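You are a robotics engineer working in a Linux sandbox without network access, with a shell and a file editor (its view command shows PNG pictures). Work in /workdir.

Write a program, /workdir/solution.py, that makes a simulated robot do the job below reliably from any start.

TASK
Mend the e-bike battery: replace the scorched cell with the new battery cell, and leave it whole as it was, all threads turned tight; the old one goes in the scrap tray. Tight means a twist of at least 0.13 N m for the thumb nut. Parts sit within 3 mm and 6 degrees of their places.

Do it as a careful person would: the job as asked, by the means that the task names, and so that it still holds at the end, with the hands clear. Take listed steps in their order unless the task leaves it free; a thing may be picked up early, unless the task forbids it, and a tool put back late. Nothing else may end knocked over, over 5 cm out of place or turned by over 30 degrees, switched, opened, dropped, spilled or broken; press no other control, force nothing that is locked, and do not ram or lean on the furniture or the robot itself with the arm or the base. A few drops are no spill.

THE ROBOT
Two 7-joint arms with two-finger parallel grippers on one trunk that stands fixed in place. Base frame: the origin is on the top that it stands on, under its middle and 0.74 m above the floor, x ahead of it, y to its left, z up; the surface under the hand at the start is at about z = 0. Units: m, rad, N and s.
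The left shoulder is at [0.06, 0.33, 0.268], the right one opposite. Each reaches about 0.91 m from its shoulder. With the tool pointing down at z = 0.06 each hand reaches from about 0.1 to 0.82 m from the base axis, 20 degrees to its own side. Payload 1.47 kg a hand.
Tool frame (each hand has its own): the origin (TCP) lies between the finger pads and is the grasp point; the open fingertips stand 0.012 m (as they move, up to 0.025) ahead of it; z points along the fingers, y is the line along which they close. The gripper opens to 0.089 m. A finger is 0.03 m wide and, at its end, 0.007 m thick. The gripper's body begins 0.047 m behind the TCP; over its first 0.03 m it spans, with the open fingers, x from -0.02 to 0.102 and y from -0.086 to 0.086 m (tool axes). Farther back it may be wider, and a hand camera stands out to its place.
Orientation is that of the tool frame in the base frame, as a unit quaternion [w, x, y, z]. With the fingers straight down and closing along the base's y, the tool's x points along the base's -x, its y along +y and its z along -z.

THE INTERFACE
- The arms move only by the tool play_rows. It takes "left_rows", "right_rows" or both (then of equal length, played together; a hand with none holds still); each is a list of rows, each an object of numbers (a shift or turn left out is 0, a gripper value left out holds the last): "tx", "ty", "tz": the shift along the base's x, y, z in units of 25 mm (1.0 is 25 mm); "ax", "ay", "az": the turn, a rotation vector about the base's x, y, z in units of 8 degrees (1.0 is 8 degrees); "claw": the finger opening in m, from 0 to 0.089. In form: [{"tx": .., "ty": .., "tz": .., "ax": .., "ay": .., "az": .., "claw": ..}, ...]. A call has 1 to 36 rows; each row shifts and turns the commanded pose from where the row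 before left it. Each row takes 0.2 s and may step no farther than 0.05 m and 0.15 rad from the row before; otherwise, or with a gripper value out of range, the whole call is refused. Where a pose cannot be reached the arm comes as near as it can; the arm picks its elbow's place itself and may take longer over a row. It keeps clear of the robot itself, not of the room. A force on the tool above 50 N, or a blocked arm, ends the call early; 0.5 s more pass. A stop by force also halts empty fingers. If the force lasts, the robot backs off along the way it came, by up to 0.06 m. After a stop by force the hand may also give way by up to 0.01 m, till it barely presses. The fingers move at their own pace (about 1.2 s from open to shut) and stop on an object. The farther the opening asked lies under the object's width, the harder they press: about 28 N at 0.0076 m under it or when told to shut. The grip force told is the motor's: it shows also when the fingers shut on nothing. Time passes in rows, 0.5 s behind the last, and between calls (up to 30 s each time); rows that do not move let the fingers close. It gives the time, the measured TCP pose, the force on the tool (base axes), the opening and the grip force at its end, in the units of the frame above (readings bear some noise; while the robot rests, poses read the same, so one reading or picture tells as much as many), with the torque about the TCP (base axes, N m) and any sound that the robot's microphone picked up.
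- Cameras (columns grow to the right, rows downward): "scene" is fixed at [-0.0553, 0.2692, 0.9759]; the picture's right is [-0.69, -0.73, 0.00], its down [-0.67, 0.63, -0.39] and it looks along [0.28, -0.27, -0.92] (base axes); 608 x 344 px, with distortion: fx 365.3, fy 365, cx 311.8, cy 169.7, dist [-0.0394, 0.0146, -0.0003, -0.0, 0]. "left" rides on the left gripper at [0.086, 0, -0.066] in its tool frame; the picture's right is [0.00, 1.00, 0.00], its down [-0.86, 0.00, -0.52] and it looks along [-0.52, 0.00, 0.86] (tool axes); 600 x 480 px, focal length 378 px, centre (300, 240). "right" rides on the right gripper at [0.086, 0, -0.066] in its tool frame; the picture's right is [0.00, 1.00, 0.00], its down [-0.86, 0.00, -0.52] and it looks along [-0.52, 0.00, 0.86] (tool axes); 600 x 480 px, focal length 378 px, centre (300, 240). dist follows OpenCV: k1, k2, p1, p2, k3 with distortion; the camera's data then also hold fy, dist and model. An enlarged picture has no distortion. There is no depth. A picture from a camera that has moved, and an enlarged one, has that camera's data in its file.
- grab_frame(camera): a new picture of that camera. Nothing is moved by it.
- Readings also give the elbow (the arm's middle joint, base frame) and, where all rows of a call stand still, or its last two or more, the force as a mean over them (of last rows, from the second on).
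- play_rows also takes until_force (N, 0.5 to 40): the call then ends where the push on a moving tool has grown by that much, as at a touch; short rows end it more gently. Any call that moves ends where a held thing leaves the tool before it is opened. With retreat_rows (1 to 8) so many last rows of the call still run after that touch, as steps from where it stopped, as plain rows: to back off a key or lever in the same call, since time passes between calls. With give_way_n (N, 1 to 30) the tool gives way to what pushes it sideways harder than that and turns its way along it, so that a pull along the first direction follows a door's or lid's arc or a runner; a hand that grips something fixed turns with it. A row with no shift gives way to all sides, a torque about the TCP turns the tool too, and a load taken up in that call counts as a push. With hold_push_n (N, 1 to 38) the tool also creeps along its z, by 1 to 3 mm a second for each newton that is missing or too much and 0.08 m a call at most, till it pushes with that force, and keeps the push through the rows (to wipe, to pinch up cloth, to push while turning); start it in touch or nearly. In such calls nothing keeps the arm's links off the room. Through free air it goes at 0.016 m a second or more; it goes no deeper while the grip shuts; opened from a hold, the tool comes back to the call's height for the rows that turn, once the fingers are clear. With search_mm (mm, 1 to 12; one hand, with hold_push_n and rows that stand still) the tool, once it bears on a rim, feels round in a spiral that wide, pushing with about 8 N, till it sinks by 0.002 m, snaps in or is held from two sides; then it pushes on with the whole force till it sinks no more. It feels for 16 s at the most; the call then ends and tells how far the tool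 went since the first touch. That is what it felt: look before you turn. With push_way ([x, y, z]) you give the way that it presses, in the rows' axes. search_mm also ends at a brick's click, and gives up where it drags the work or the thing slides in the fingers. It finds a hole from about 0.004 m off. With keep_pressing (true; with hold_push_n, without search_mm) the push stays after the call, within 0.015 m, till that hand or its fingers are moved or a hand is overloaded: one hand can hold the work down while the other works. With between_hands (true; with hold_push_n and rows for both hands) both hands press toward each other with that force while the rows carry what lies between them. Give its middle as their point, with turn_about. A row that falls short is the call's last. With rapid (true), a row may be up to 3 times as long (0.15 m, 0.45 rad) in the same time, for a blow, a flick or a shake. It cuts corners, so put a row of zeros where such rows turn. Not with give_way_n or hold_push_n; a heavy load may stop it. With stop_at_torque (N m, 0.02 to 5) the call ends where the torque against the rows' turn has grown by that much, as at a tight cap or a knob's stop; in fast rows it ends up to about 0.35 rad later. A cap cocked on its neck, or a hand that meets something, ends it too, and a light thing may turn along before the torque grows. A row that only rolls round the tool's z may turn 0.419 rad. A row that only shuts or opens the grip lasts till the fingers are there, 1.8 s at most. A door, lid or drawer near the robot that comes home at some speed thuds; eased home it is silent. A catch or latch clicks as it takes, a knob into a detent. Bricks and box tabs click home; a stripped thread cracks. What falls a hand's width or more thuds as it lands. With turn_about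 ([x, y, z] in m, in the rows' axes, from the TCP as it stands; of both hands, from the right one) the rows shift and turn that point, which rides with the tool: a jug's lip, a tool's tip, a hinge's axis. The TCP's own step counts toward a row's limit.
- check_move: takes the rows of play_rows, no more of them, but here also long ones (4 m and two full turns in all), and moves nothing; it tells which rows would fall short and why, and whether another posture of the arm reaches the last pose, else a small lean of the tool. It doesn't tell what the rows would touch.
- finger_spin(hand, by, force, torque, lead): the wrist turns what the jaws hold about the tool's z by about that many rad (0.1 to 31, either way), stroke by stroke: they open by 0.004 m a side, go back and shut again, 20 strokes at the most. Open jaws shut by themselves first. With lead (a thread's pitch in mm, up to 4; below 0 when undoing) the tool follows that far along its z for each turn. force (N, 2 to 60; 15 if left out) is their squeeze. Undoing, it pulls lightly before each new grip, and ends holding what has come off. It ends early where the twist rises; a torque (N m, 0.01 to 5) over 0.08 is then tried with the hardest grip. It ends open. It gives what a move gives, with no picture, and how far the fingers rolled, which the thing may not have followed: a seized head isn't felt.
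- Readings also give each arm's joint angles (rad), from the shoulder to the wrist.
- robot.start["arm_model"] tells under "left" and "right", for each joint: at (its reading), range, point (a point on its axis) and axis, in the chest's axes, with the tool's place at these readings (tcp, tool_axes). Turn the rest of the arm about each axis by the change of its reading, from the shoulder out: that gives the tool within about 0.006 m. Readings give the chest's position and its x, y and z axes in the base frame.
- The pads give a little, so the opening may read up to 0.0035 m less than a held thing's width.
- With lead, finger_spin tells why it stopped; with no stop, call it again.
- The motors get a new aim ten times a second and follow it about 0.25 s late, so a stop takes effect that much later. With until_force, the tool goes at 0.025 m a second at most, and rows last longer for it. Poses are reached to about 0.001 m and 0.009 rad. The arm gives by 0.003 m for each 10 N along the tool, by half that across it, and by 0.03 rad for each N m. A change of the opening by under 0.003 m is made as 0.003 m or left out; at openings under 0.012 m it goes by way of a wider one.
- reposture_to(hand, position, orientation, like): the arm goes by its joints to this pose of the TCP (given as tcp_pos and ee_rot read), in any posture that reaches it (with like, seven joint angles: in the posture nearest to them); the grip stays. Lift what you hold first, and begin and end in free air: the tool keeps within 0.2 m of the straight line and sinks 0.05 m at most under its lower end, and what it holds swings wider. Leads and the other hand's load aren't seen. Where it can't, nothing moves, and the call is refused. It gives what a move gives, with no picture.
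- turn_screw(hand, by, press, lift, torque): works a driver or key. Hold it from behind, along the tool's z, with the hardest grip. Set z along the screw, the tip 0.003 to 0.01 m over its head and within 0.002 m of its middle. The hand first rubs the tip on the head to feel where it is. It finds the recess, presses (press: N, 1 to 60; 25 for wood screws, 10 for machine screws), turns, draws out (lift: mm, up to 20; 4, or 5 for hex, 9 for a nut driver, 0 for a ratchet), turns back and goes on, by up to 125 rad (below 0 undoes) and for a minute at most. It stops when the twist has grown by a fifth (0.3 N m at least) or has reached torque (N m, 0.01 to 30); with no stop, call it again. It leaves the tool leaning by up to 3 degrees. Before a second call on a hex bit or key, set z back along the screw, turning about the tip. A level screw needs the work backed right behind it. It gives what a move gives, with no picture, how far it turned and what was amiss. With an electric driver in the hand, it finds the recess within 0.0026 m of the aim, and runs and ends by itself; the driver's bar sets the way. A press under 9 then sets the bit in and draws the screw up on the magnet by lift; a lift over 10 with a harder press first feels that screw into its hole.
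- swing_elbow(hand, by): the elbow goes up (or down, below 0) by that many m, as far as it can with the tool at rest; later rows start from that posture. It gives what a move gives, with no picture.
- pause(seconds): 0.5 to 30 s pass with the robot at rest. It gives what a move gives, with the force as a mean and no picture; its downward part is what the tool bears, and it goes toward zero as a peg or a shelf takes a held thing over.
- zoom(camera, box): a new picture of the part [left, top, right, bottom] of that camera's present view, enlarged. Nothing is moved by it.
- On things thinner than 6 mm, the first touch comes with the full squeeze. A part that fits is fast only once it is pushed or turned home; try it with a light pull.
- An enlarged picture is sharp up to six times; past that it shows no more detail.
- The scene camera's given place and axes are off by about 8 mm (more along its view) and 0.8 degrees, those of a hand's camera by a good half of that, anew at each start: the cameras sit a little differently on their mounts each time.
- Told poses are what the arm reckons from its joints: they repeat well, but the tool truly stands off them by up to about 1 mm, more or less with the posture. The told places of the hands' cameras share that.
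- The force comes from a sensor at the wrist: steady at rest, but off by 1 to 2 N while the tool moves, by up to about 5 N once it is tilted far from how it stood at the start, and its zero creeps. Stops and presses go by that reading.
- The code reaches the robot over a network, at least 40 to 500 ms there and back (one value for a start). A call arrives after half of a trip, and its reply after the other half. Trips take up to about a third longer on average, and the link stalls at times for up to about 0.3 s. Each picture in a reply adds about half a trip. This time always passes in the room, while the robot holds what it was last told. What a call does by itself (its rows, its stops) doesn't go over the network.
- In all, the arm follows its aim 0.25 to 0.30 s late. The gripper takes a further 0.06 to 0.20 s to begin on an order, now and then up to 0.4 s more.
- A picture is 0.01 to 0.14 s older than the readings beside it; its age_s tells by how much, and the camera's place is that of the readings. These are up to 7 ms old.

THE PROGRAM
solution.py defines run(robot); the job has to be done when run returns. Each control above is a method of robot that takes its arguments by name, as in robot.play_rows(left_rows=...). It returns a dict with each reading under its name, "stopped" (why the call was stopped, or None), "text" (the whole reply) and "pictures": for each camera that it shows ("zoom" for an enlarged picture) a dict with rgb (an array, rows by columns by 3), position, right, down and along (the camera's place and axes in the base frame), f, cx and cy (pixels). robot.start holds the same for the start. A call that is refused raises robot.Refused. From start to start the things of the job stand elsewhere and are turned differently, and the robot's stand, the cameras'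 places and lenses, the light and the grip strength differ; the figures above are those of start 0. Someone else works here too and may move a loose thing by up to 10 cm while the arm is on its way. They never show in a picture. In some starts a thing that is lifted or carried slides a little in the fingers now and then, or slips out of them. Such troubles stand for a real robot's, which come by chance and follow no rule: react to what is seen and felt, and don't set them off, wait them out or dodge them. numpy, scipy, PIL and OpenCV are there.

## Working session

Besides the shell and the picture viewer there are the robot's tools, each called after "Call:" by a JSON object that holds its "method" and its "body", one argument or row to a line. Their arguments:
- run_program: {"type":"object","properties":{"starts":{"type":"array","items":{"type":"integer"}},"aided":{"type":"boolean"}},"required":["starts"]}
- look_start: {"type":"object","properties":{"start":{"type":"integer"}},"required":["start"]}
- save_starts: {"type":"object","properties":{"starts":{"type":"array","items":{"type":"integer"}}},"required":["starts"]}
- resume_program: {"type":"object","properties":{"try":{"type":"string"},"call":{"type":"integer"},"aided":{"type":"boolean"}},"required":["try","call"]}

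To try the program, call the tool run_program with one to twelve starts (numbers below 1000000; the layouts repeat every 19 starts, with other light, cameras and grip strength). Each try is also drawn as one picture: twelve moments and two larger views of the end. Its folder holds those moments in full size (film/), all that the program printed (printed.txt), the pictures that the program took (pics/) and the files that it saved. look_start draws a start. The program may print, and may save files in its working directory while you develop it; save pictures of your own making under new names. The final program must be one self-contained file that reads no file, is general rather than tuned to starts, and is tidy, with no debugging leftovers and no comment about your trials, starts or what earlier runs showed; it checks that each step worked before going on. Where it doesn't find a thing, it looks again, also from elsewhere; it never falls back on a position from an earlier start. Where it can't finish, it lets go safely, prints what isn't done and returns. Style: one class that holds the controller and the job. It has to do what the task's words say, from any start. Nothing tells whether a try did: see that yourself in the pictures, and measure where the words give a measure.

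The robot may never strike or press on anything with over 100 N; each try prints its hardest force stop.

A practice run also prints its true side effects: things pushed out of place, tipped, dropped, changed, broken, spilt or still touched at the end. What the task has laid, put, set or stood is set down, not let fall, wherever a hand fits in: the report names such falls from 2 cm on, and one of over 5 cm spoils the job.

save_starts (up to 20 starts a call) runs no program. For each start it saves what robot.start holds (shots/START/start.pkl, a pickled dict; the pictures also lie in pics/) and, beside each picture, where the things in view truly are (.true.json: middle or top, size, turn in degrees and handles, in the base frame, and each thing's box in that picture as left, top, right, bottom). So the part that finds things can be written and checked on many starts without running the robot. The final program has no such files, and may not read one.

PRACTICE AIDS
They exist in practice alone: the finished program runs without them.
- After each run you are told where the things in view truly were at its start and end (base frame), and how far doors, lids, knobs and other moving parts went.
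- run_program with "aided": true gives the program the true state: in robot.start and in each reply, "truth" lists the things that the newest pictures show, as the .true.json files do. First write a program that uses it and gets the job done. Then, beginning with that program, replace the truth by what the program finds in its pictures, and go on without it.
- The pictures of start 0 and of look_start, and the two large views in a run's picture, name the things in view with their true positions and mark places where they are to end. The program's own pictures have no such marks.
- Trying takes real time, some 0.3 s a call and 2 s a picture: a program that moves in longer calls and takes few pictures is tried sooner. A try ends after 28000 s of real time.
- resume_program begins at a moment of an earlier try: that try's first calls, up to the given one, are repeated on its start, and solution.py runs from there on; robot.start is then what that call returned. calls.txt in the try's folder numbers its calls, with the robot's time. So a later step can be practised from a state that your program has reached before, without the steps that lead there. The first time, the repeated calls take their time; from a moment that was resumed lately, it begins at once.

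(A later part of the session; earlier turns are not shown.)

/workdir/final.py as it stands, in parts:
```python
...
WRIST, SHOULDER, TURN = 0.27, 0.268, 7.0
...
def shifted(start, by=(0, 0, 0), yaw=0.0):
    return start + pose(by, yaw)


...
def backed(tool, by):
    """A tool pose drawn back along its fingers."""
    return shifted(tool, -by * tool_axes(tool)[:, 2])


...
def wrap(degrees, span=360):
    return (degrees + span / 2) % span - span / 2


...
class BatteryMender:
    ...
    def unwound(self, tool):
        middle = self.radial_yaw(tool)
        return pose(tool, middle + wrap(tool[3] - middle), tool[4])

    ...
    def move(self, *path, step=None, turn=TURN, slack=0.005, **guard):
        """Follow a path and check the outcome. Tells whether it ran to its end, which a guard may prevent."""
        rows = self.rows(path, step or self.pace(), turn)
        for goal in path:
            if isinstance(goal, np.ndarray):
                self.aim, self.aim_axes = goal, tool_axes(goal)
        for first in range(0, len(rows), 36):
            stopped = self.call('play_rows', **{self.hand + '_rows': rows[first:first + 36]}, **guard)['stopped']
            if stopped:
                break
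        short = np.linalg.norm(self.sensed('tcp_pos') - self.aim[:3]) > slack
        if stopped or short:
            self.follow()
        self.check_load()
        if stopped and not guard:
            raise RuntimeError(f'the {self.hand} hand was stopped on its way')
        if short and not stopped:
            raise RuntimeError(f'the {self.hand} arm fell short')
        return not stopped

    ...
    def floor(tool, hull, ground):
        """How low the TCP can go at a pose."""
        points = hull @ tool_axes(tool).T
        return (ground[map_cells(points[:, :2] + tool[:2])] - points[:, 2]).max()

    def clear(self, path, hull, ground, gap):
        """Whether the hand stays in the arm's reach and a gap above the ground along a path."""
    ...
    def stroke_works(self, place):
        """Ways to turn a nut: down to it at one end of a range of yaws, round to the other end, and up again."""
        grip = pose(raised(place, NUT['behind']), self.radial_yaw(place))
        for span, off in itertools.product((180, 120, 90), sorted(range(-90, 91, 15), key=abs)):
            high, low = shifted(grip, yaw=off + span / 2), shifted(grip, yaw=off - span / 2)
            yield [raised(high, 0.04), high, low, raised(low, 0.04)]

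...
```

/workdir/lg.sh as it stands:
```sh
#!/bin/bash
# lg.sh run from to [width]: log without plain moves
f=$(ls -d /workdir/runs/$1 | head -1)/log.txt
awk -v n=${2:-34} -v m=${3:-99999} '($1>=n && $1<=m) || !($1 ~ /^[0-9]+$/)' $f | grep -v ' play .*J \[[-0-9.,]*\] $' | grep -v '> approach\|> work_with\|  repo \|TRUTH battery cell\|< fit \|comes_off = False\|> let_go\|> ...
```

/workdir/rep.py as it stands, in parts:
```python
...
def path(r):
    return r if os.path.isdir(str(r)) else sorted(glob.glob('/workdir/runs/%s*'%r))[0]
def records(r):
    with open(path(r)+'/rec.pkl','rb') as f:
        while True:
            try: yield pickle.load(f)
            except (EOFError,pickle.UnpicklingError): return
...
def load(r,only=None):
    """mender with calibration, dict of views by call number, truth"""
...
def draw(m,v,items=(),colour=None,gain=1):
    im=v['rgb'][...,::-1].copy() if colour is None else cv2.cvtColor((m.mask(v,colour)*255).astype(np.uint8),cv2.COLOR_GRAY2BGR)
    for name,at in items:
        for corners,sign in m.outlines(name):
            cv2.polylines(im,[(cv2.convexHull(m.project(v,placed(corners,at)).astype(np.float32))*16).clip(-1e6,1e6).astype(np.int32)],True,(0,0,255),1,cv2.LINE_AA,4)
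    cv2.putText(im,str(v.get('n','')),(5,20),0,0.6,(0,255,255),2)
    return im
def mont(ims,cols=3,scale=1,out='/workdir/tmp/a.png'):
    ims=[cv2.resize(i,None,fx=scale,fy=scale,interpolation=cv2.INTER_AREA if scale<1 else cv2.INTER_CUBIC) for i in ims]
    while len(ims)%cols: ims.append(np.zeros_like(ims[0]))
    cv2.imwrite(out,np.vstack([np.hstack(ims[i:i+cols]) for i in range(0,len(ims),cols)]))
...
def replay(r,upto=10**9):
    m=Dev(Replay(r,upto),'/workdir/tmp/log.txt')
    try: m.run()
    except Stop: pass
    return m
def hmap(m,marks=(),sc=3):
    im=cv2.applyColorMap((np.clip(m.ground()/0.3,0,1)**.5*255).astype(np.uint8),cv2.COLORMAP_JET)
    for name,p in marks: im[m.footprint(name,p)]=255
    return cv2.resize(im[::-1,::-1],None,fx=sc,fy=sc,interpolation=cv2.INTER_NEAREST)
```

```bash
cd /workdir; ./lg.sh 023_start4 125 156 240 | head -50; echo; ./lg.sh 023_start0 165 207 240 | head -70
```

```text
 126 305.4 < approach = [[0.35 -0.29 0.0475 -164.7697 0.], [0.35 -0.29 0.0275 -164.7697 0.], [0.35 -0.29 0.1075 -164.7697 0.], [0.35 -0.29 0.0275 -164.7697 0.]] 
 127 307.9 play 9 {'until_force': 3.0} aim [0.35 -0.29 0.0225 -164.7697 0.] at [0.3503, -0.2897, 0.028] w 0.0195 g 27.8 F [0.0, -0.4, 0.8] J [0.1,-0.1,0.1,2.9,-0.0,0.4,-0.1] !! stopped in row 9: touch
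 127 307.9 < touch_down [0.35 -0.29 0.0275 -164.7697 0.] = 0.0005 
 130 310.9 TRUTH thumb nut [0.351, -0.29, 0.007] -30.0 0
 130 310.9 < spot second nut [<view 130>] [0.3503 -0.2897 0.0065 -164.485 -0.0464] 0.14 = [0.3527 -0.2902 0.006 -180. 0.] 
 130 310.9 > take_off bar
 130 310.9 > pick bar
 133 316.7 < approach = [[0.2255 0.0721 0.2155 -89.7697 0.], [0.2251 0.1821 0.2155 -89.7697 0.], [0.2251 0.1821 0.1055 -89.7697 0.], [0.2251 0.1821 0.1275 -89.7697 0.]] 
 134 316.7 TRUTH thumb nut [0.521, -0.21, 0.007] -55.0 0
 134 316.7 < spot bar [<view 134>] [0.2251 0.1821 0.0823 -89.7697 0.] 0.14 = [0.2258 0.1821 0.0823 -89.8903 0.] (0.5s)
 136 318.7 TRUTH thumb nut [0.351, -0.29, 0.007] -30.0 0
 138 321.1 < approach = [[0.226 0.0721 0.2155 -89.8903 0.], [0.2258 0.1821 0.2155 -89.8903 0.], [0.2258 0.1821 0.1055 -89.8903 0.], [0.2258 0.1821 0.1275 -89.8903 0.]] 
 139 321.1 TRUTH thumb nut [0.521, -0.21, 0.007] -55.0 0
 139 321.1 < spot bar [<view 139>] [0.2258 0.1821 0.0823 -89.8903 0.] 0.14 = [0.2256 0.182 0.0823 -89.8851 0.] 
 141 323.1 TRUTH thumb nut [0.351, -0.29, 0.007] -30.0 0
 143 325.5 < approach = [[0.2258 0.072 0.2155 -89.8851 0.], [0.2256 0.182 0.2155 -89.8851 0.], [0.2256 0.182 0.1055 -89.8851 0.], [0.2256 0.182 0.1275 -89.8851 0.]] 
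 144 325.5 TRUTH thumb nut [0.521, -0.21, 0.007] -55.0 0
 144 325.5 < spot bar [<view 144>] [0.2256 0.182 0.0823 -89.8851 0.] 0.14 = [0.2257 0.182 0.0823 -89.8783 0.] (0.5s)
 146 327.5 TRUTH thumb nut [0.351, -0.29, 0.007] -30.0 0
 148 329.9 < approach = [[0.226 0.072 0.2155 -89.8783 0.], [0.2257 0.182 0.2155 -89.8783 0.], [0.2257 0.182 0.1055 -89.8783 0.], [0.2257 0.182 0.1275 -89.8783 0.]] 
 149 329.9 TRUTH thumb nut [0.521, -0.21, 0.007] -55.0 0
 149 329.9 < spot bar [<view 149>] [0.2257 0.182 0.0823 -89.8783 0.] 0.14 = [0.2256 0.1819 0.0823 -89.904 0.] (0.5s)
 151 332.0 TRUTH thumb nut [0.351, -0.29, 0.007] -30.0 0
 153 334.4 < approach = [[0.2258 0.0719 0.2155 -89.904 0.], [0.2256 0.1819 0.2155 -89.904 0.], [0.2256 0.1819 0.1055 -89.904 0.], [0.2256 0.1819 0.1275 -89.904 0.]] 
 154 334.4 TRUTH thumb nut [0.521, -0.21, 0.007] -55.0 0
 154 334.4 < spot bar [<view 154>] [0.2256 0.1819 0.0823 -89.904 0.] 0.14 = [0.2259 0.1819 0.0823 -89.9193 0.] (0.6s)
 156 336.4 TRUTH thumb nut [0.351, -0.29, 0.007] -30.0 0
 156 336.4 < pick RAISED the bar does not stay in sight
 156 336.4 < take_off RAISED the bar does not stay in sight
 156 336.4 > recover

 166 368.4 > put ~ [tray]
 168 373.7 < approach = [[0.1771 -0.2111 0.1086 -134.5658 -13.8834], [0.1771 -0.2111 0.0736 -134.5658 -13.8834], [0.1906 -0.1974 0.1513 -134.5658 -13.8834], [0.1771 -0.2111 0.0736 -134.5658 -13.8834]] 
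 169 377.2 play 14 {'until_force': 3.0} aim [0.1771 -0.2111 0.0686 -134.5658 -13.8834] at [0.1775, -0.211, 0.0737] w 0.0208 g 27.8 F [-0.6, -0.2, 1.2] J [1.1,-0.7,-0.4,3.0,-0.3,1.0,0.2] !! stopped in row 14: touch
 169 377.2 < touch_down [0.1771 -0.2111 0.0736 -134.5658 -13.8834] = 5.057e-05 
 171 379.9 > fit_new_cell
 171 379.9 > pick new cell
 172 381.0 < pick = False 
 172 381.0 > pick new cell [-15, 15, -30, 30, -45, 45] 0
 174 381.9 check: right hand would fall short: row 18, 19, 20, 21 (row 18: the arm would meet the other arm; short by 0.036 m and 0.0 rad; no clear posture reaches the last pose from here; it does with the tool turned by [0.244, 0.017, 0.07
 175 381.9 check: right hand would fall short: row 19 (row 19: the arm would meet the robot's body; short by 0.005 m and 0.0 rad; another posture of the arm reaches the last pose)
 176 381.9 check: right hand would fall short: row 23 (row 23: the arm would meet the robot's body; short by 0.005 m and 0.0 rad; another posture of the arm reaches the last pose)
 177 381.9 check: right hand would fall short: row 19 (row 19: the arm would meet the robot's body; short by 0.004 m and 0.0 rad; another posture of the arm reaches the last pose)
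 178 381.9 check: right hand would fall short: row 20 (row 20: the arm would meet the robot's body; short by 0.004 m and 0.0 rad; another posture of the arm reaches the last pose)
 180 390.2 < approach = [[0.0424 0.1789 0.1231 -234.3589 -45.], [0.0259 0.2019 0.0948 -234.3589 -45.], [0.0095 0.2249 0.0665 -234.3589 -45.], [0.0301 0.1961 0.1238 -234.3589 -45.]] (1.7s)
 181 390.2 < spot new cell [<view 181>] [0.0045 0.2318 0.035 -180. 0.] 0.14 = [0.0027 0.2312 0.035 -180. 0.] 
 189 399.8 > put ~
 191 406.1 play 36 aim [0.5022 -0.1782 0.0865 -254.8832 -45.] at [0.3398, -0.09, 0.1749] w 0.0 g 20.0 F [0.4, 0.2, -0.1] J [1.1,-0.4,-0.8,2.7,0.7,0.8,1.2] !! heard: thud | stopped in row 25: the held thing left the tool; the commanded pose 
 191 406.1 < approach RAISED the new cell slipped out of the fingers
 191 406.1 < put RAISED the new cell slipped out of the fingers
 191 406.1 < fit_new_cell RAISED the new cell slipped out of the fingers
 191 406.1 > recover
 194 408.7 < spot new cell [<view 194>] [0.3379 -0.0817 0.1434 -256.9174 -0.074] 0.14 = [0.3229 0.0258 0.0105 -106.0904 -90.] 
 194 408.7 > fit_new_cell
 194 408.7 > pick new cell
 196 413.6 < approach = [[0.38 -0.33 0.36 -180. 0.]] 
 198 417.1 < pick = False 
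 198 417.1 > pick new cell [-15, 15, -30, 30, -45, 45] 0
 199 417.9 < pick = False 
 201 421.9 > pick new cell [0, -15, 15, -30, 30, -45, ..] 0
 202 423.6 < pick = False 
 202 423.6 > pick new cell [-15, 15, -30, 30, -45, 45] 0.005
 203 424.6 < pick = False 
 206 429.6 > pick new cell [-15, 15, -30, 30, -45, 45] 0.005
 207 430.5 < pick = False 
 207 430.5 < fit_new_cell RAISED there is no way to the new cell
 207 430.5 > recover
```

```bash
cd /workdir; cat rep.py; cat tmp/p1.py; ./lg.sh 023_start2 48 62 240
```

```text
"""offline access to recorded runs"""
import sys,pickle,glob,os; sys.path.insert(0,'/workdir')
import numpy as np, cv2
from devsol import *
def path(r):
    return r if os.path.isdir(str(r)) else sorted(glob.glob('/workdir/runs/%s*'%r))[0]
def records(r):
    with open(path(r)+'/rec.pkl','rb') as f:
        while True:
            try: yield pickle.load(f)
            except (EOFError,pickle.UnpicklingError): return
class Fake:
    Refused=ValueError
    def __init__(s,start): s.start=start
def load(r,only=None):
    """mender with calibration, dict of views by call number, truth"""
    it=records(r); S=next(it); m=BatteryMender(Fake(S)); m.carve=lambda v:None
    V={}; shots=[m.snapshot(h,S['pictures'][h]) for h in LENS_PLACE]; n0={'left':0,'right':0}
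    for n,(name,a,rep) in enumerate(it,1):
        if isinstance(rep,str): continue
        if 'left_tcp_pos' in rep: m.reading=rep
        if name=='grab_frame':
            h=a['camera']; survey=n0[h]<len(LOOKOUTS[h]); n0[h]+=1
            if survey or only is None or n in only:
                v=m.snapshot(h,rep['pictures'][h]); v['n']=n; v['truth']={t['name']:t for t in rep.get('truth',[])}; V[n]=v
                if survey: shots.append(v)
    for h in LENS_PLACE: m.calibrate([s for s in shots if s['hand']==h])
    for v in list(V.values())+shots[:2]: m.develop(v)
    m.shots=shots
    return m,V
def draw(m,v,items=(),colour=None,gain=1):
    im=v['rgb'][...,::-1].copy() if colour is None else cv2.cvtColor((m.mask(v,colour)*255).astype(np.uint8),cv2.COLOR_GRAY2BGR)
    for name,at in items:
        for corners,sign in m.outlines(name):
            cv2.polylines(im,[(cv2.convexHull(m.project(v,placed(corners,at)).astype(np.float32))*16).clip(-1e6,1e6).astype(np.int32)],True,(0,0,255),1,cv2.LINE_AA,4)
    cv2.putText(im,str(v.get('n','')),(5,20),0,0.6,(0,255,255),2)
    return im
def mont(ims,cols=3,scale=1,out='/workdir/tmp/a.png'):
    ims=[cv2.resize(i,None,fx=scale,fy=scale,interpolation=cv2.INTER_AREA if scale<1 else cv2.INTER_CUBIC) for i in ims]
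    while len(ims)%cols: ims.append(np.zeros_like(ims[0]))
    cv2.imwrite(out,np.vstack([np.hstack(ims[i:i+cols]) for i in range(0,len(ims),cols)]))
class Stop(BaseException): pass
class Replay:
    """answers calls from a recording; check_move is answered by a stub when the order differs"""
    Refused=ValueError
    def __init__(s,r,upto=10**9):
        s.it=records(r); s.start=next(s.it); s.n=0; s.upto=upto; s.pending=None
    def __getattr__(s,name):
        def f(**a):
            while True:
                rec=s.pending or next(s.it,None); s.pending=None
                if rec is None or s.n>=s.upto: raise Stop()
                if name=='check_move' and rec[0]!=name: s.pending=rec; return {'text':'every row is in reach'}
                s.n+=1
                if rec[0]=='check_move' and name!='check_move': continue
                if rec[0]!=name: print('diverged at',s.n,rec[0],name); raise Stop()
                if isinstance(rec[2],str): raise ValueError(rec[2])
                return rec[2]
        return f
def replay(r,upto=10**9):
    m=Dev(Replay(r,upto),'/workdir/tmp/log.txt')
    try: m.run()
    except Stop: pass
    return m
def hmap(m,marks=(),sc=3):
    im=cv2.applyColorMap((np.clip(m.ground()/0.3,0,1)**.5*255).astype(np.uint8),cv2.COLORMAP_JET)
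    for name,p in marks: im[m.footprint(name,p)]=255
    return cv2.resize(im[::-1,::-1],None,fx=sc,fy=sc,interpolation=cv2.INTER_NEAREST)
import sys; sys.path.insert(0,'/workdir')
from rep import *
import time
class Sim:
    """kinematic stand-in"""
    Refused=ValueError
    def check_move(s,**a): return {'text':'every row is in reach'}
def dry(m):
    m.trail=[]
    def move(*path,**k):
        for g in path:
            if isinstance(g,np.ndarray): m.aim,m.aim_axes=g,tool_axes(g); m.trail.append(g)
        return True
    m.move=move; m.robot=Sim()
ims=[]
for r in sys.argv[1:]:
    m=replay(r,34); dry(m); marks=[]; trails=[]
    m.places.update({n:m.on_axis(*SEATS[n]) for n in('bar','first nut','second nut')})
    for name in('cover','first nut','second nut','bar'):
        T=THINGS[name]; m.aim=raised(m.places[name],T['rise']+T['behind']); m.aim_axes=tool_axes(m.aim); m.hold(name); m.aim=raised(m.aim,.022)
        m.reading=dict(m.reading,right_grip_width=T['size'][1]); m.trail=[]; t=time.time()
        goals=(m.tool_for(p) for p in m.free_places(name))
        w=m.approach(([raised(g,.02),g] for g in goals),(),T['opening']); m.aim=w[1]
        print(r,name,w[1],len(m.trail),'max z %.3f'%max(g[2] for g in m.trail),'%.1fs'%(time.time()-t)); trails.append(m.trail)
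        m.places[name],m.held=m.load_pose(),None
    im=hmap(m)
    for tr in trails:
        for g in tr:
            c=((np.array(MAP_SHAPE)-(g[:2]-MAP_CORNER)/MAP_STEP)*3)[::-1]; d=-axes(g)[1::-1,0]*10
            cv2.line(im,tuple(c.astype(int).tolist()),tuple((c+d).astype(int).tolist()),(255,255,255) if g[2]<.13 else (255,0,255),1)
    ims.append(im[20:560,0:900])
mont(ims,2,0.9)
 48 86.2 < approach RAISED the right arm fell short
 48 86.2 < put RAISED the right arm fell short
 48 86.2 < take_off RAISED the right arm fell short
 48 86.2 > recover
 48 86.2 > put ~
 50 88.4 < approach = [[0.39 -0.35 0.09 -74.4955 0.], [0.39 -0.35 0.07 -74.4955 0.], [0.39 -0.35 0.15 -74.4955 0.], [0.39 -0.35 0.07 -74.4955 0.]] 
 51 89.6 play 9 {'until_force': 3.0} aim [0.39 -0.35 0.065 -74.4955 0.] at [0.3915, -0.3495, 0.0942] w 0.056 g 27.5 F [-1.1, 0.1, 1.6] J [0.4,-0.3,-0.5,2.7,-0.2,0.7,-1.8] !! stopped in row 2: touch
 51 89.6 < touch_down [0.39 -0.35 0.07 -74.4955 0.] = 0.0242 
 52 90.9 play 10 {'until_force': 8} aim [0.39 -0.35 0.065 -74.4955 0.] at [0.3924, -0.3494, 0.0943] w 0.056 g 27.4 F [0.0, -0.1, -0.1] J [0.4,-0.3,-0.5,2.7,-0.2,0.7,-1.8] !! stopped in row 3: touch
 52 90.9 < touch_down [0.39 -0.35 0.07 -74.4955 0.] 8 = 0.0243 
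 55 93.8 TRUTH battery cover [0.392, -0.352, 0.046] -74.0 0
 55 93.8 < spot cover [<view 55>] [0.3924 -0.3494 0.0703 -73.9918 -0.0226] 0.14 = [0.3928 -0.3486 0.046 -73.5474 0.] (1.1s)
 55 93.8 > take_off cover
 55 93.8 > take_off first nut
 55 93.8 > unscrew first nut
 58 100.3 < approach = [[0.2759 -0.1061 0.1545 -43.9568 0.], [0.2759 -0.1061 0.1145 -43.9568 0.], [0.2759 -0.1061 0.1145 -223.9568 0.], [0.2759 -0.1061 0.1545 -223.9568 0.]] 
```

View /workdir/runs/023_start2/film.png

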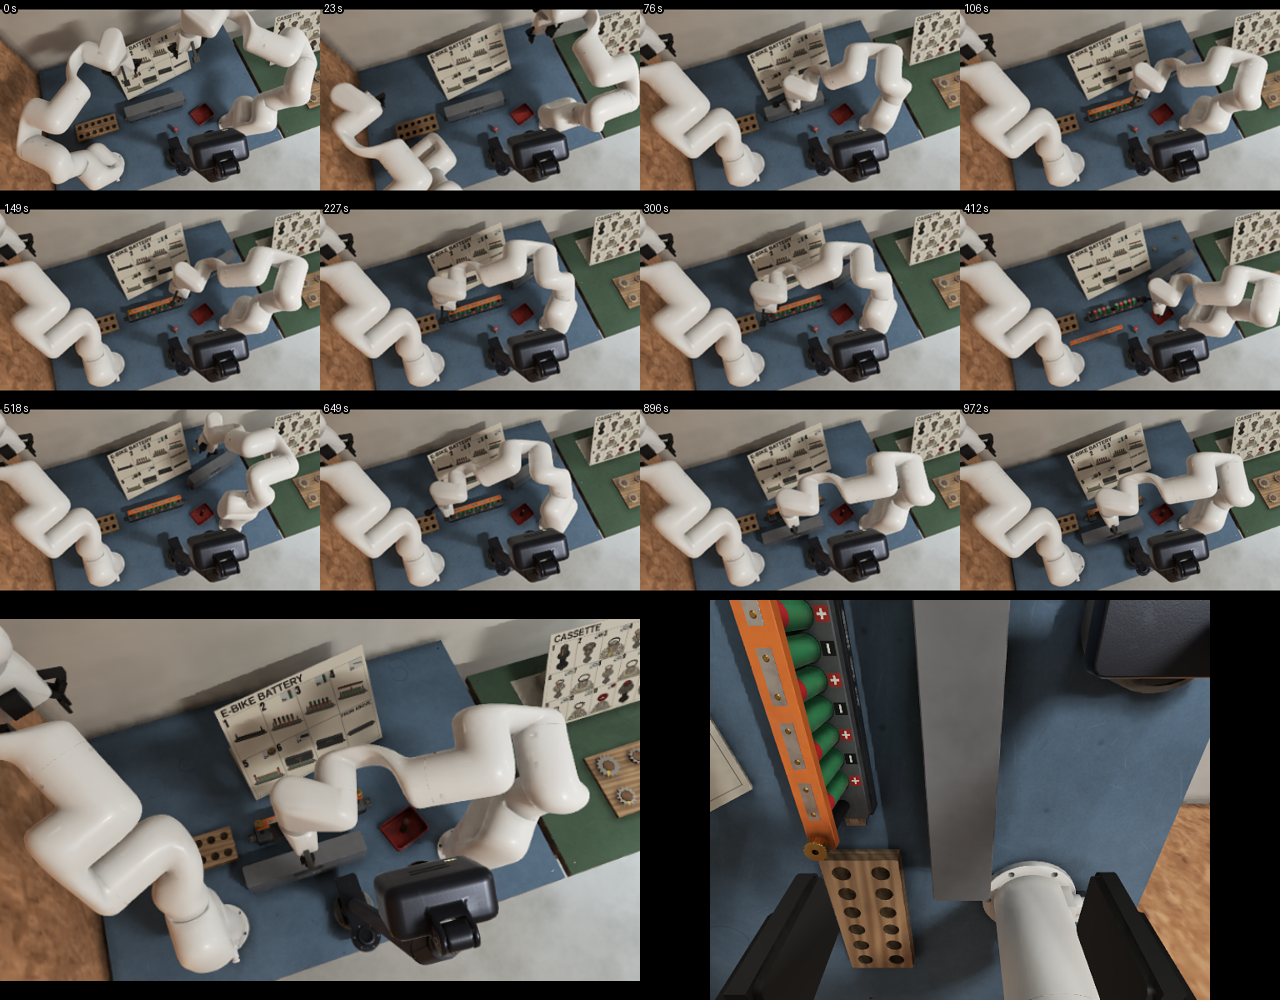

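```bash
cd /workdir; cat > tmp/q1.py <<'E'
import sys; sys.path.insert(0,'/workdir')
from rep import *
m=replay('023_start7',91)
print(m.aim, m.places)
name='second nut'
hull,ground=m.hull(0.04),m.ground(); wg=m.ground(('row','bar',name))
for w in m.stroke_works(m.places[name]):
    w=[shifted(t,yaw=m.unwound(w[0])[3]-w[0][3]) for t in w]
    print(w[1][3].round(),w[2][3].round(),m.clear(w,hull,wg,-.001),m.clear(w[:1],hull,ground,.006), [round(t[2]-m.floor(t,hull,wg),3) for t in w], np.linalg.norm(backed(w[0],WRIST)[:3]-[*m.posts['right'],SHOULDER]).round(3))
cv2.imwrite('tmp/a.png',hmap(m))
E
python tmp/q1.py; grep -h " g [0-9]\.[0-9] " runs/023*/log.txt | awk '{for(i=1;i<=NF;i++) if($i=="w") print $(i+1)}' | sort | uniq -c | sort -k2 -n | head -50
```

```text
[   0.2702    0.0992    0.1086 -105.1054    0.3664] {'base': array([  0.1744,   0.1302,   0.012 , -90.1911,   0.    ]), 'row': array([  0.1744,   0.1302,   0.049 , -90.1911,   0.    ]), 'tray': array([   0.1415,   -0.1514,    0.013 , -112.3105,    0.    ]), 'new cell': array([   0.0647,    0.1603,    0.035 , -180.    ,    0.    ]), 'cover': array([  0.3517,  -0.2088,   0.046 , -90.2131,   0.    ]), 'bar': array([  0.1744,   0.1302,   0.0823, -90.1911,   0.    ]), 'second nut': array([  0.1748,   0.2672,   0.093 , -90.1911,   0.    ]), 'first nut': array([   0.2701,    0.0995,    0.006 , -180.    ,    0.    ])}
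-11.0 -191.0 False False [np.float64(-0.088), np.float64(-0.128), np.float64(0.067), np.float64(0.107)] 0.628
-26.0 -206.0 False False [np.float64(-0.088), np.float64(-0.128), np.float64(0.067), np.float64(0.107)] 0.628
4.0 -176.0 False False [np.float64(-0.088), np.float64(-0.128), np.float64(0.067), np.float64(0.107)] 0.628
-41.0 -221.0 False False [np.float64(-0.088), np.float64(-0.128), np.float64(0.067), np.float64(0.107)] 0.628
19.0 -161.0 False False [np.float64(0.107), np.float64(0.067), np.float64(0.067), np.float64(0.107)] 0.628
-56.0 -236.0 False False [np.float64(-0.088), np.float64(-0.128), np.float64(0.067), np.float64(0.107)] 0.628
34.0 -146.0 False False [np.float64(0.107), np.float64(0.067), np.float64(0.067), np.float64(0.107)] 0.628
-71.0 -251.0 False False [np.float64(0.107), np.float64(0.067), np.float64(0.067), np.float64(0.107)] 0.628
49.0 -131.0 False False [np.float64(-0.094), np.float64(-0.134), np.float64(-0.134), np.float64(-0.094)] 0.628
-86.0 -266.0 False False [np.float64(0.042), np.float64(0.002), np.float64(0.067), np.float64(0.107)] 0.628
64.0 -116.0 False False [np.float64(-0.094), np.float64(-0.134), np.float64(-0.134), np.float64(-0.094)] 0.628
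-101.0 -281.0 False False [np.float64(-0.094), np.float64(-0.134), np.float64(-0.134), np.float64(-0.094)] 0.628
-281.0 -461.0 False False [np.float64(-0.094), np.float64(-0.134), np.float64(-0.134), np.float64(-0.094)] 0.628
-41.0 -161.0 False False [np.float64(-0.088), np.float64(-0.128), np.float64(0.067), np.float64(0.107)] 0.628
-56.0 -176.0 False False [np.float64(-0.088), np.float64(-0.128), np.float64(0.067), np.float64(0.107)] 0.628
-26.0 -146.0 False False [np.float64(-0.088), np.float64(-0.128), np.float64(0.067), np.float64(0.107)] 0.628
-71.0 -191.0 False False [np.float64(0.107), np.float64(0.067), np.float64(0.067), np.float64(0.107)] 0.628
-11.0 -131.0 False False [np.float64(-0.088), np.float64(-0.128), np.float64(-0.134), np.float64(-0.094)] 0.628
-86.0 -206.0 False False [np.float64(0.042), np.float64(0.002), np.float64(0.067), np.float64(0.107)] 0.628
4.0 -116.0 False False [np.float64(-0.088), np.float64(-0.128), np.float64(-0.134), np.float64(-0.094)] 0.628
-101.0 -221.0 False False [np.float64(-0.094), np.float64(-0.134), np.float64(0.067), np.float64(0.107)] 0.628
19.0 -101.0 False False [np.float64(0.107), np.float64(0.067), np.float64(-0.134), np.float64(-0.094)] 0.628
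-116.0 -236.0 False False [np.float64(-0.094), np.float64(-0.134), np.float64(0.067), np.float64(0.107)] 0.628
34.0 -86.0 False False [np.float64(0.107), np.float64(0.067), np.float64(0.002), np.float64(0.042)] 0.628
-131.0 -251.0 False False [np.float64(-0.094), np.float64(-0.134), np.float64(0.067), np.float64(0.107)] 0.628
49.0 -71.0 False False [np.float64(-0.094), np.float64(-0.134), np.float64(0.067), np.float64(0.107)] 0.628
-56.0 -146.0 False False [np.float64(-0.088), np.float64(-0.128), np.float64(0.067), np.float64(0.107)] 0.628
-71.0 -161.0 False False [np.float64(0.107), np.float64(0.067), np.float64(0.067), np.float64(0.107)] 0.628
-41.0 -131.0 False False [np.float64(-0.088), np.float64(-0.128), np.float64(-0.134), np.float64(-0.094)] 0.628
-86.0 -176.0 False False [np.float64(0.042), np.float64(0.002), np.float64(0.067), np.float64(0.107)] 0.628
-26.0 -116.0 False False [np.float64(-0.088), np.float64(-0.128), np.float64(-0.134), np.float64(-0.094)] 0.628
-101.0 -191.0 False False [np.float64(-0.094), np.float64(-0.134), np.float64(0.067), np.float64(0.107)] 0.628
-11.0 -101.0 False False [np.float64(-0.088), np.float64(-0.128), np.float64(-0.134), np.float64(-0.094)] 0.628
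-116.0 -206.0 False False [np.float64(-0.094), np.float64(-0.134), np.float64(0.067), np.float64(0.107)] 0.628
4.0 -86.0 False False [np.float64(-0.088), np.float64(-0.128), np.float64(0.002), np.float64(0.042)] 0.628
-131.0 -221.0 False False [np.float64(-0.094), np.float64(-0.134), np.float64(0.067), np.float64(0.107)] 0.628
19.0 -71.0 False False [np.float64(0.107), np.float64(0.067), np.float64(0.067), np.float64(0.107)] 0.628
-146.0 -236.0 True False [np.float64(0.107), np.float64(0.067), np.float64(0.067), np.float64(0.107)] 0.628
34.0 -56.0 False False [np.float64(0.107), np.float64(0.067), np.float64(-0.128), np.float64(-0.088)] 0.628
      1 0.0299
      4 0.03
      4 0.0301
      1 0.0303
      5 0.0304
      2 0.0395
      4 0.0396
      4 0.0398
     19 0.0399
     97 0.04
      8 0.0402
     16 0.0403
      6 0.0404
     43 0.0414
     22 0.0415
     19 0.0416
      4 0.0419
     14 0.042
      9 0.0422
      5 0.0428
     73 0.0448
      9 0.0449
     22 0.0451
      6 0.0452
      8 0.05
      4 0.0514
      4 0.052
      2 0.0528
     20 0.0547
      8 0.055
      1 0.056
      1 0.0563
      4 0.0883
     10 0.0884
     11 0.0885
    150 0.0888
    114 0.0889
     55 0.089
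```

View /workdir/tmp/a.png

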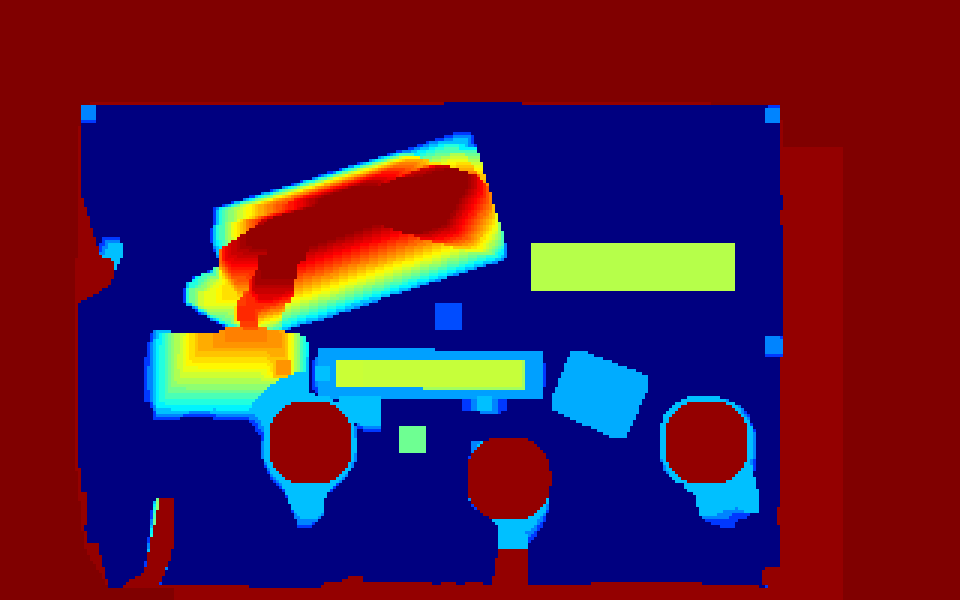

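```bash
cd /workdir; cat > tmp/q2.py <<'E'
import sys; sys.path.insert(0,'/workdir')
from rep import *
ims=[]
for r in ('023_start7','023_start3','023_start6','023_start0'):
    m,V=load(r,only=[])
    L=[v for v in V.values() if v['hand']=='left']
    for v in (L[4],L[0]):
        red,blue,light=np.moveaxis(v['tone'],-1,0)
        hue, depth = np.degrees(np.arctan2(blue + 0.17, red - 0.22)), np.hypot(blue + 0.17, red - 0.22)
        w=((np.abs(wrap(hue+48))<20)&(depth>0.3)&(light>-1.3))
        im=draw(m,v); ims+= [im, cv2.cvtColor(w.astype(np.uint8)*255,cv2.COLOR_GRAY2BGR)]
    print({k:(t.get('size'),t.get('centre')) for k,t in L[4]['truth'].items()})
mont(ims,4,0.6)
E
python tmp/q2.py
```

```text
{'battery cell': ([0.021, 0.021, 0.07], [0.066, 0.16, 0.035]), 'battery cover': ([0.316, 0.056, 0.092], [0.175, 0.13, 0.06]), 'pack scrap': ([0.104, 0.079], None), 'cell block': ([0.224, 0.096, 0.022], [0.175, 0.46, 0.011]), 'battery leaflet': ([0.42, 0.193, 0.265], [0.405, 0.244, 0.133])}
{'battery cell': ([0.021, 0.021, 0.07], [0.136, 0.144, 0.035]), 'battery cover': ([0.316, 0.056, 0.092], [0.275, 0.13, 0.06]), 'pack scrap': ([0.104, 0.079], None), 'cell block': ([0.224, 0.096, 0.022], [0.275, 0.46, 0.011]), 'battery leaflet': ([0.42, 0.193, 0.265], [0.462, 0.264, 0.133]), 'scrap tray': ([0.11, 0.085, 0.026], [0.337, -0.177, 0.013])}
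{'battery cell': ([0.021, 0.021, 0.07], [0.073, 0.436, 0.035]), 'battery cover': ([0.316, 0.056, 0.092], [0.225, 0.18, 0.06]), 'pack scrap': ([0.104, 0.079], None), 'cell block': ([0.224, 0.096, 0.022], [0.225, 0.51, 0.011])}
{'battery cell': ([0.021, 0.021, 0.07], [0.003, 0.233, 0.035]), 'battery cover': ([0.316, 0.056, 0.092], [0.225, 0.08, 0.06]), 'pack scrap': ([0.104, 0.079], None), 'cell block': ([0.224, 0.096, 0.022], [0.225, 0.41, 0.011]), 'scrap tray': ([0.11, 0.085, 0.026], [0.175, -0.213, 0.013])}
```

View /workdir/tmp/a.png

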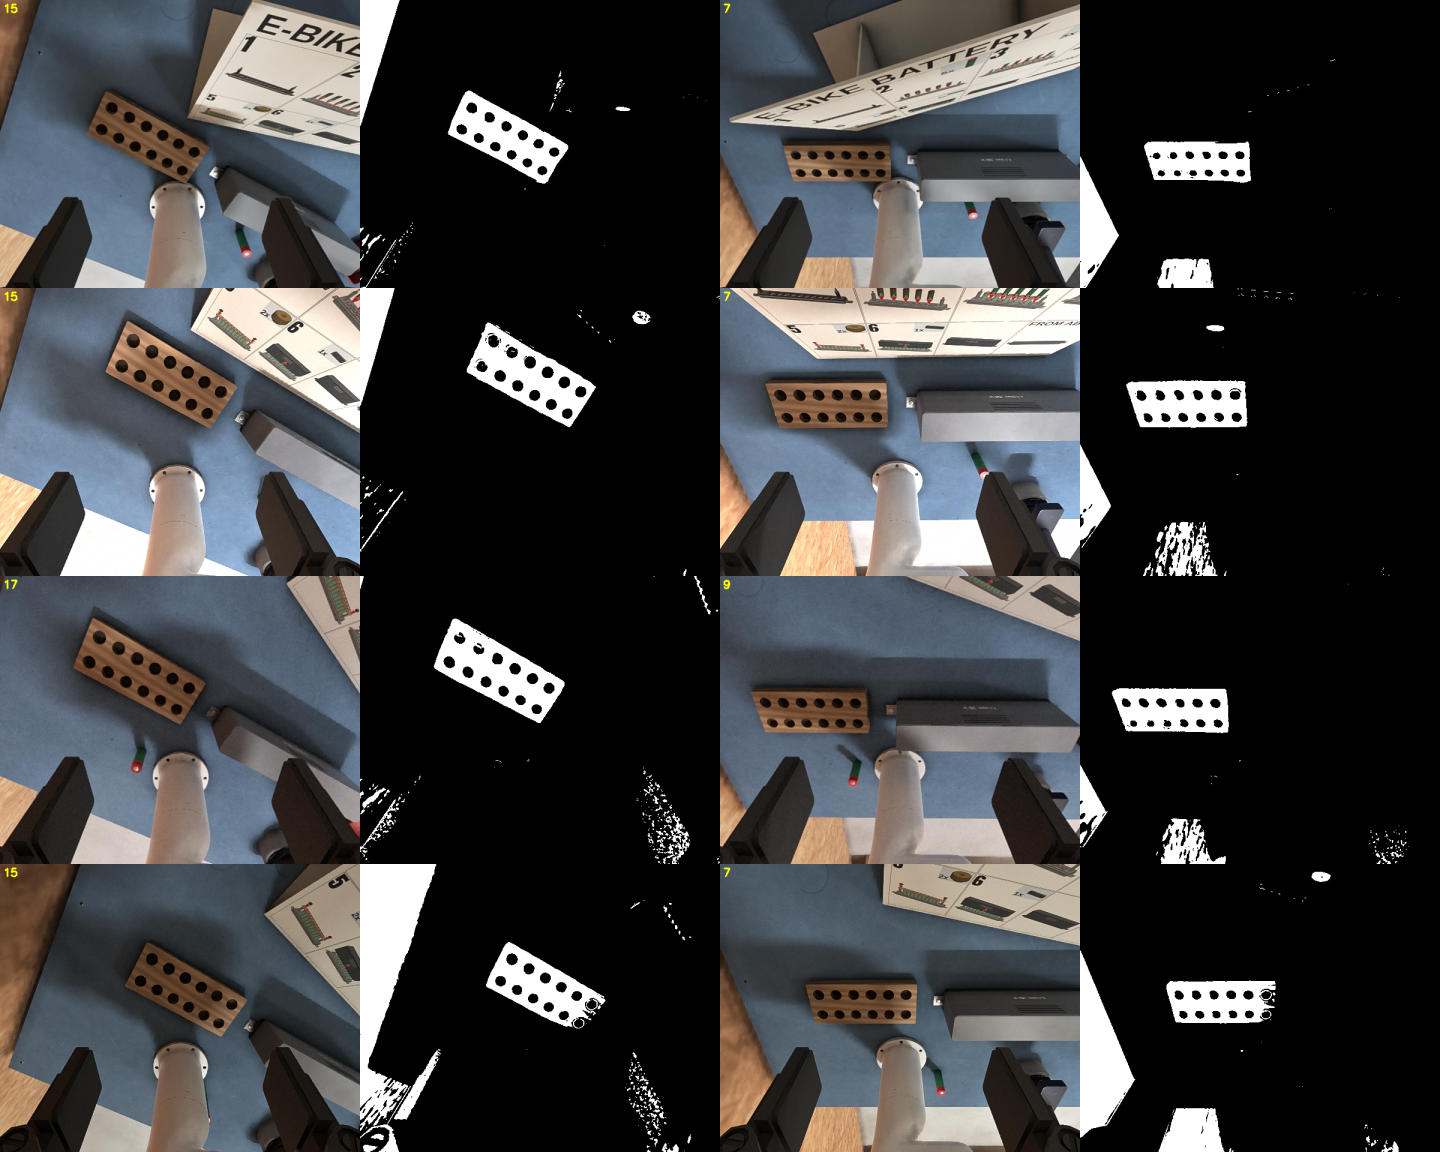

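```bash
cd /workdir; cat > tmp/q3.py <<'E'
import sys,re,collections; sys.path.insert(0,'/workdir')
from rep import *
C=collections.Counter()
for r in sorted(glob.glob('runs/023*')):
    it=records(r); next(it)
    for name,a,rep in it:
        if isinstance(rep,str): C['REFUSED '+rep[:200]]+=1; continue
        if name in('check_move','grab_frame'): continue
        for l in rep['text'].split('\n'):
            if l and not l.startswith(('left_','right_','chest','time_s')): C[re.sub(r'-?[0-9.]+','#',l)[:400]]+=1
        C['stopped: '+re.sub(r'-?[0-9.]+','#',str(rep['stopped']))[:200]]+=1
for k,v in C.most_common(): print(v,k)
print(rep.keys())
E
python tmp/q3.py
```

```text
1543 stopped: None
1492 right joints allow a turn about the tool's z of: [#, #]
111 head pan, tilt: [#, #]
61 stopped in row # (right hand): the force on the tool changed by as much as was asked; the commanded pose now lies on the row's line, as far along as the tool got
61 stopped: stopped in row # (right hand): the force on the tool changed by as much as was asked; the commanded pose now lies on the row's line, as far along as the tool got
58 left joints allow a turn about the tool's z of: [#, #]
13 stopped in row # (right hand): the torque grew by the amount asked; the commanded pose is now the measured one
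13 stopped: stopped in row # (right hand): the torque grew by the amount asked; the commanded pose is now the measured one
8 heard: pop
6 right hand out of reach, approached as far as the arm can: row # (row #: the arm would meet the other arm; short by # m and # rad)
5 the right tool went since the first touch: [#, #, #]
3 stopped in row # (right hand): it sank and bears again, or is held from two sides; the commanded pose is now the measured one
3 stopped: stopped in row # (right hand): it sank and bears again, or is held from two sides; the commanded pose is now the measured one
1 heard: thud
1 stopped in row # (right hand): the held thing left the tool; the commanded pose is now the measured one
1 stopped: stopped in row # (right hand): the held thing left the tool; the commanded pose is now the measured one
dict_keys(['stopped', 'text', 'time_s', 'left_tcp_pos', 'left_ee_rot', 'left_force', 'left_moment', 'left_grip_width', 'left_grip_force', 'left_joint angles', 'left_elbow', 'right_tcp_pos', 'right_ee_rot', 'right_force', 'right_moment', 'right_grip_width', 'right_grip_force', 'right_joint angles', 'right_elbow', "right joints allow a turn about the tool's z of", 'chest position', 'chest axes', 'truth', 'pictures'])
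```

```bash
cd /workdir; cat > tmp/q1.py <<'E'
import sys; sys.path.insert(0,'/workdir')
from rep import *
m=replay('023_start0',195)
print(m.aim, m.places)
m2,V=load('023_start0',only=[194,181])
a=cv2.resize(hmap(m)[0:600,180:930],(600,480))
mont([a,draw(m2,V[194],[('new cell',m.places['new cell'])]),draw(m2,V[181])],3)
print(V[194]['truth'].get('battery cell'))
E
python tmp/q1.py
```

```text
[   0.38   -0.33    0.36 -180.      0.  ] {'base': array([  0.2244,   0.0793,   0.012 , -89.8832,   0.    ]), 'row': array([  0.2244,   0.0793,   0.049 , -89.8832,   0.    ]), 'tray': array([  0.1751,  -0.2131,   0.013 , -70.6537,   0.    ]), 'cover': array([  0.4004,  -0.2869,   0.046 , -75.2746,   0.    ]), 'first nut': array([0.1108, 0.0804, 0.006 , 0.    , 0.    ]), 'second nut': array([   0.1104,    0.1912,    0.006 , -180.    ,    0.    ]), 'bar': array([  0.6005,  -0.2694,   0.0043, -90.0006,   0.    ]), 'old cell': array([   0.1754,   -0.2131,    0.0391, -134.4543,   -0.1176]), 'new cell': array([   0.3229,    0.0258,    0.0105, -106.0904,  -90.    ])}
None
```

View /workdir/tmp/a.png

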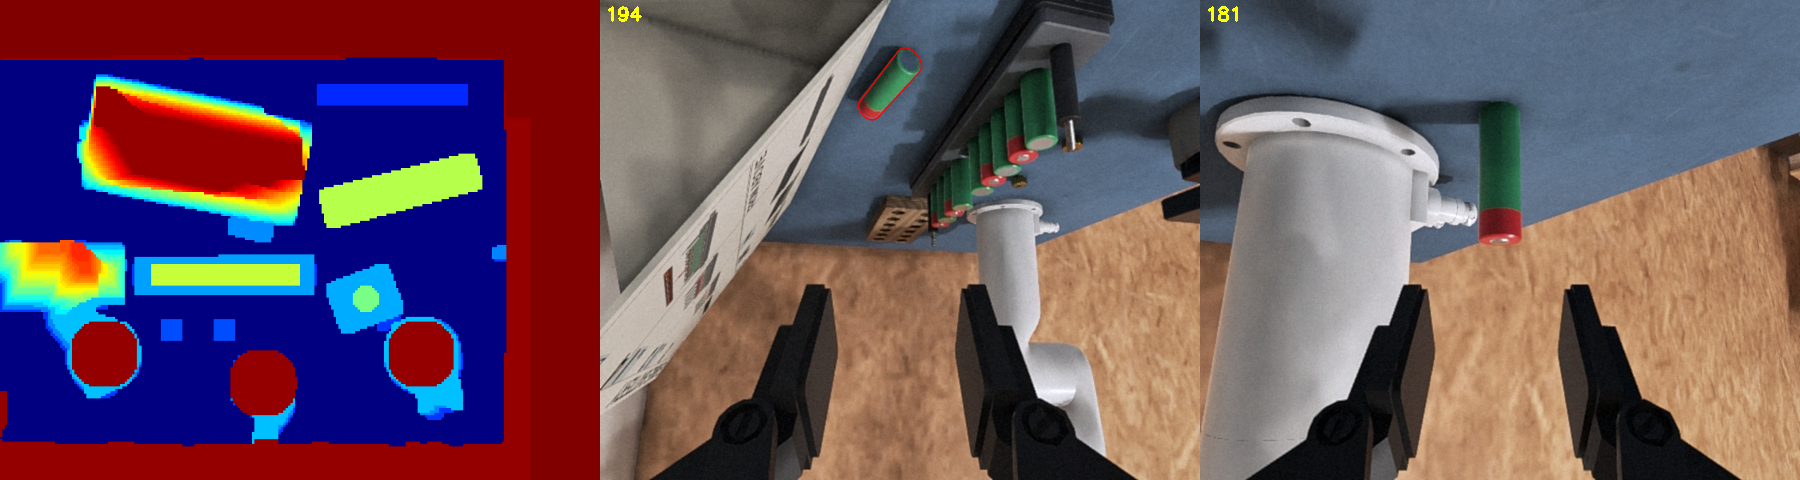

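```bash
cd /workdir; cp -r src src_023; cat sub.py; grep -h "inspect_row = " runs/023*/log.txt | cut -c1-330; python - <<'E'
import json,glob,numpy as np
for d in sorted(glob.glob('shots/*'),key=lambda s:int(s.split('/')[-1])):
    T={}
    for f in glob.glob(d+'/pics/*.true.json')+glob.glob(d+'/*.true.json'):
        j=json.load(open(f)); j=j if isinstance(j,list) else j.get('things',j)
        for t in j: T[t['name']]=t
    t=T.get('scrap tray') or T.get('pack scrap'); 
    p=(t.get('centre') or t.get('top')) if t else None
    print(d,p,p and round(np.hypot(p[0]-.06,p[1]+.33),3), T.get('battery leaflet',{}).get('centre'))
E
```

```text
def sub(p,*pairs):
    p='/workdir/src/'+p; s=open(p).read()
    for a,b in zip(pairs[::2],pairs[1::2]):
        assert s.count(a)==1,(p,a,s.count(a)); s=s.replace(a,b)
    open(p,'w').write(s)
 153  350.8  < inspect_row = [[1. 1. 1. 1. 0. 1. 1. 1. 1. 1.], [0.  0.  0.  0.  0.987 0.  0.  0.  0.  0.  ], [1. 0. 1. 0. 1. 0. 1. 0. 1. 0.]] (0.5s)
 151  332.8  < inspect_row = [[1. 1. 1. 1. 0. 1. 1. 1. 1. 1.], [0.   0.   0.   0.   0.9753 0.   0.   0.   0.   0.  ], [1. 0. 1. 0. 1. 0. 1. 0. 1. 0.]] 
 259  541.7  < inspect_row = [[1. 1. 1. 1. 1. 1. 1. 1. 1. 1.], [0. 0. 0. 0. 0. 0. 0. 0. 0. 0.], [1. 0. 1. 0. 1. 0. 1. 0. 1. 0.]] 
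 158  382.1  < inspect_row = [[1. 1. 1. 1. 0. 1. 1. 1. 1. 1.], [0. 0. 0. 0. 1. 0. 0. 0. 0. 0.], [1. 0. 1. 0. 1. 0. 1. 0. 1. 0.]] 
 221  478.7  < inspect_row = [[1. 1. 1. 1. 1. 1. 1. 1. 1. 1.], [0. 0. 0. 0. 0. 0. 0. 0. 0. 0.], [1. 0. 1. 0. 1. 0. 1. 0. 1. 0.]] 
 155  347.5  < inspect_row = [[0.998 1.  1.  1.  0.  1.  1.  1.  1.  1.  ], [0.  0.  0.  0.  0.812 0.  0.  0.  0.  0.  ], [0.9986 0.   0.9998 0.   0.9977 0.   1.   0.   1.   0.  ]] 
 198  413.0  < inspect_row = [[0.9968 1.   1.   1.   1.   1.   1.   1.   1.   1.  ], [0. 0. 0. 0. 0. 0. 0. 0. 0. 0.], [1.   0.   0.9987 0.   1.   0.   1.   0.   1.   0.  ]] 
shots/0 [0.175, -0.213, 0.013] 0.164 [0.472, 0.137, 0.133]
shots/1 [0.148, -0.179, 0.013] 0.175 [0.585, 0.021, 0.133]
shots/2 [0.164, -0.206, 0.013] 0.162 [0.512, -0.03, 0.133]
shots/3 [0.337, -0.177, 0.013] 0.316 [0.462, 0.264, 0.133]
shots/4 [0.341, -0.077, 0.013] 0.378 [0.507, 0.091, 0.133]
shots/5 [0.294, -0.145, 0.013] 0.298 [0.556, 0.299, 0.133]
shots/6 [0.165, -0.137, 0.013] 0.22 [0.509, 0.139, 0.133]
shots/7 [0.142, -0.151, 0.004] 0.197 [0.405, 0.244, 0.133]
shots/8 [0.257, -0.247, 0.013] 0.214 [0.483, 0.001, 0.133]
shots/9 [0.143, -0.111, 0.004] 0.234 [0.485, 0.001, 0.133]
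shots/10 [0.146, -0.098, 0.013] 0.247 [0.495, -0.024, 0.133]
shots/11 [0.105, -0.154, 0.004] 0.182 [0.441, 0.09, 0.133]
shots/12 [0.147, -0.187, 0.004] 0.167 [0.508, 0.011, 0.133]
shots/13 [0.209, -0.077, 0.013] 0.294 [0.484, 0.25, 0.133]
shots/14 [0.376, 0.003, 0.013] 0.459 [0.581, -0.081, 0.133]
shots/15 [0.199, -0.169, 0.004] 0.213 [0.495, 0.021, 0.133]
shots/16 [0.157, -0.16, 0.013] 0.196 [0.52, 0.039, 0.133]
shots/17 [0.159, -0.239, 0.013] 0.134 [0.583, -0.027, 0.133]
shots/18 [0.299, -0.229, 0.013] 0.259 [0.505, 0.107, 0.133]
```

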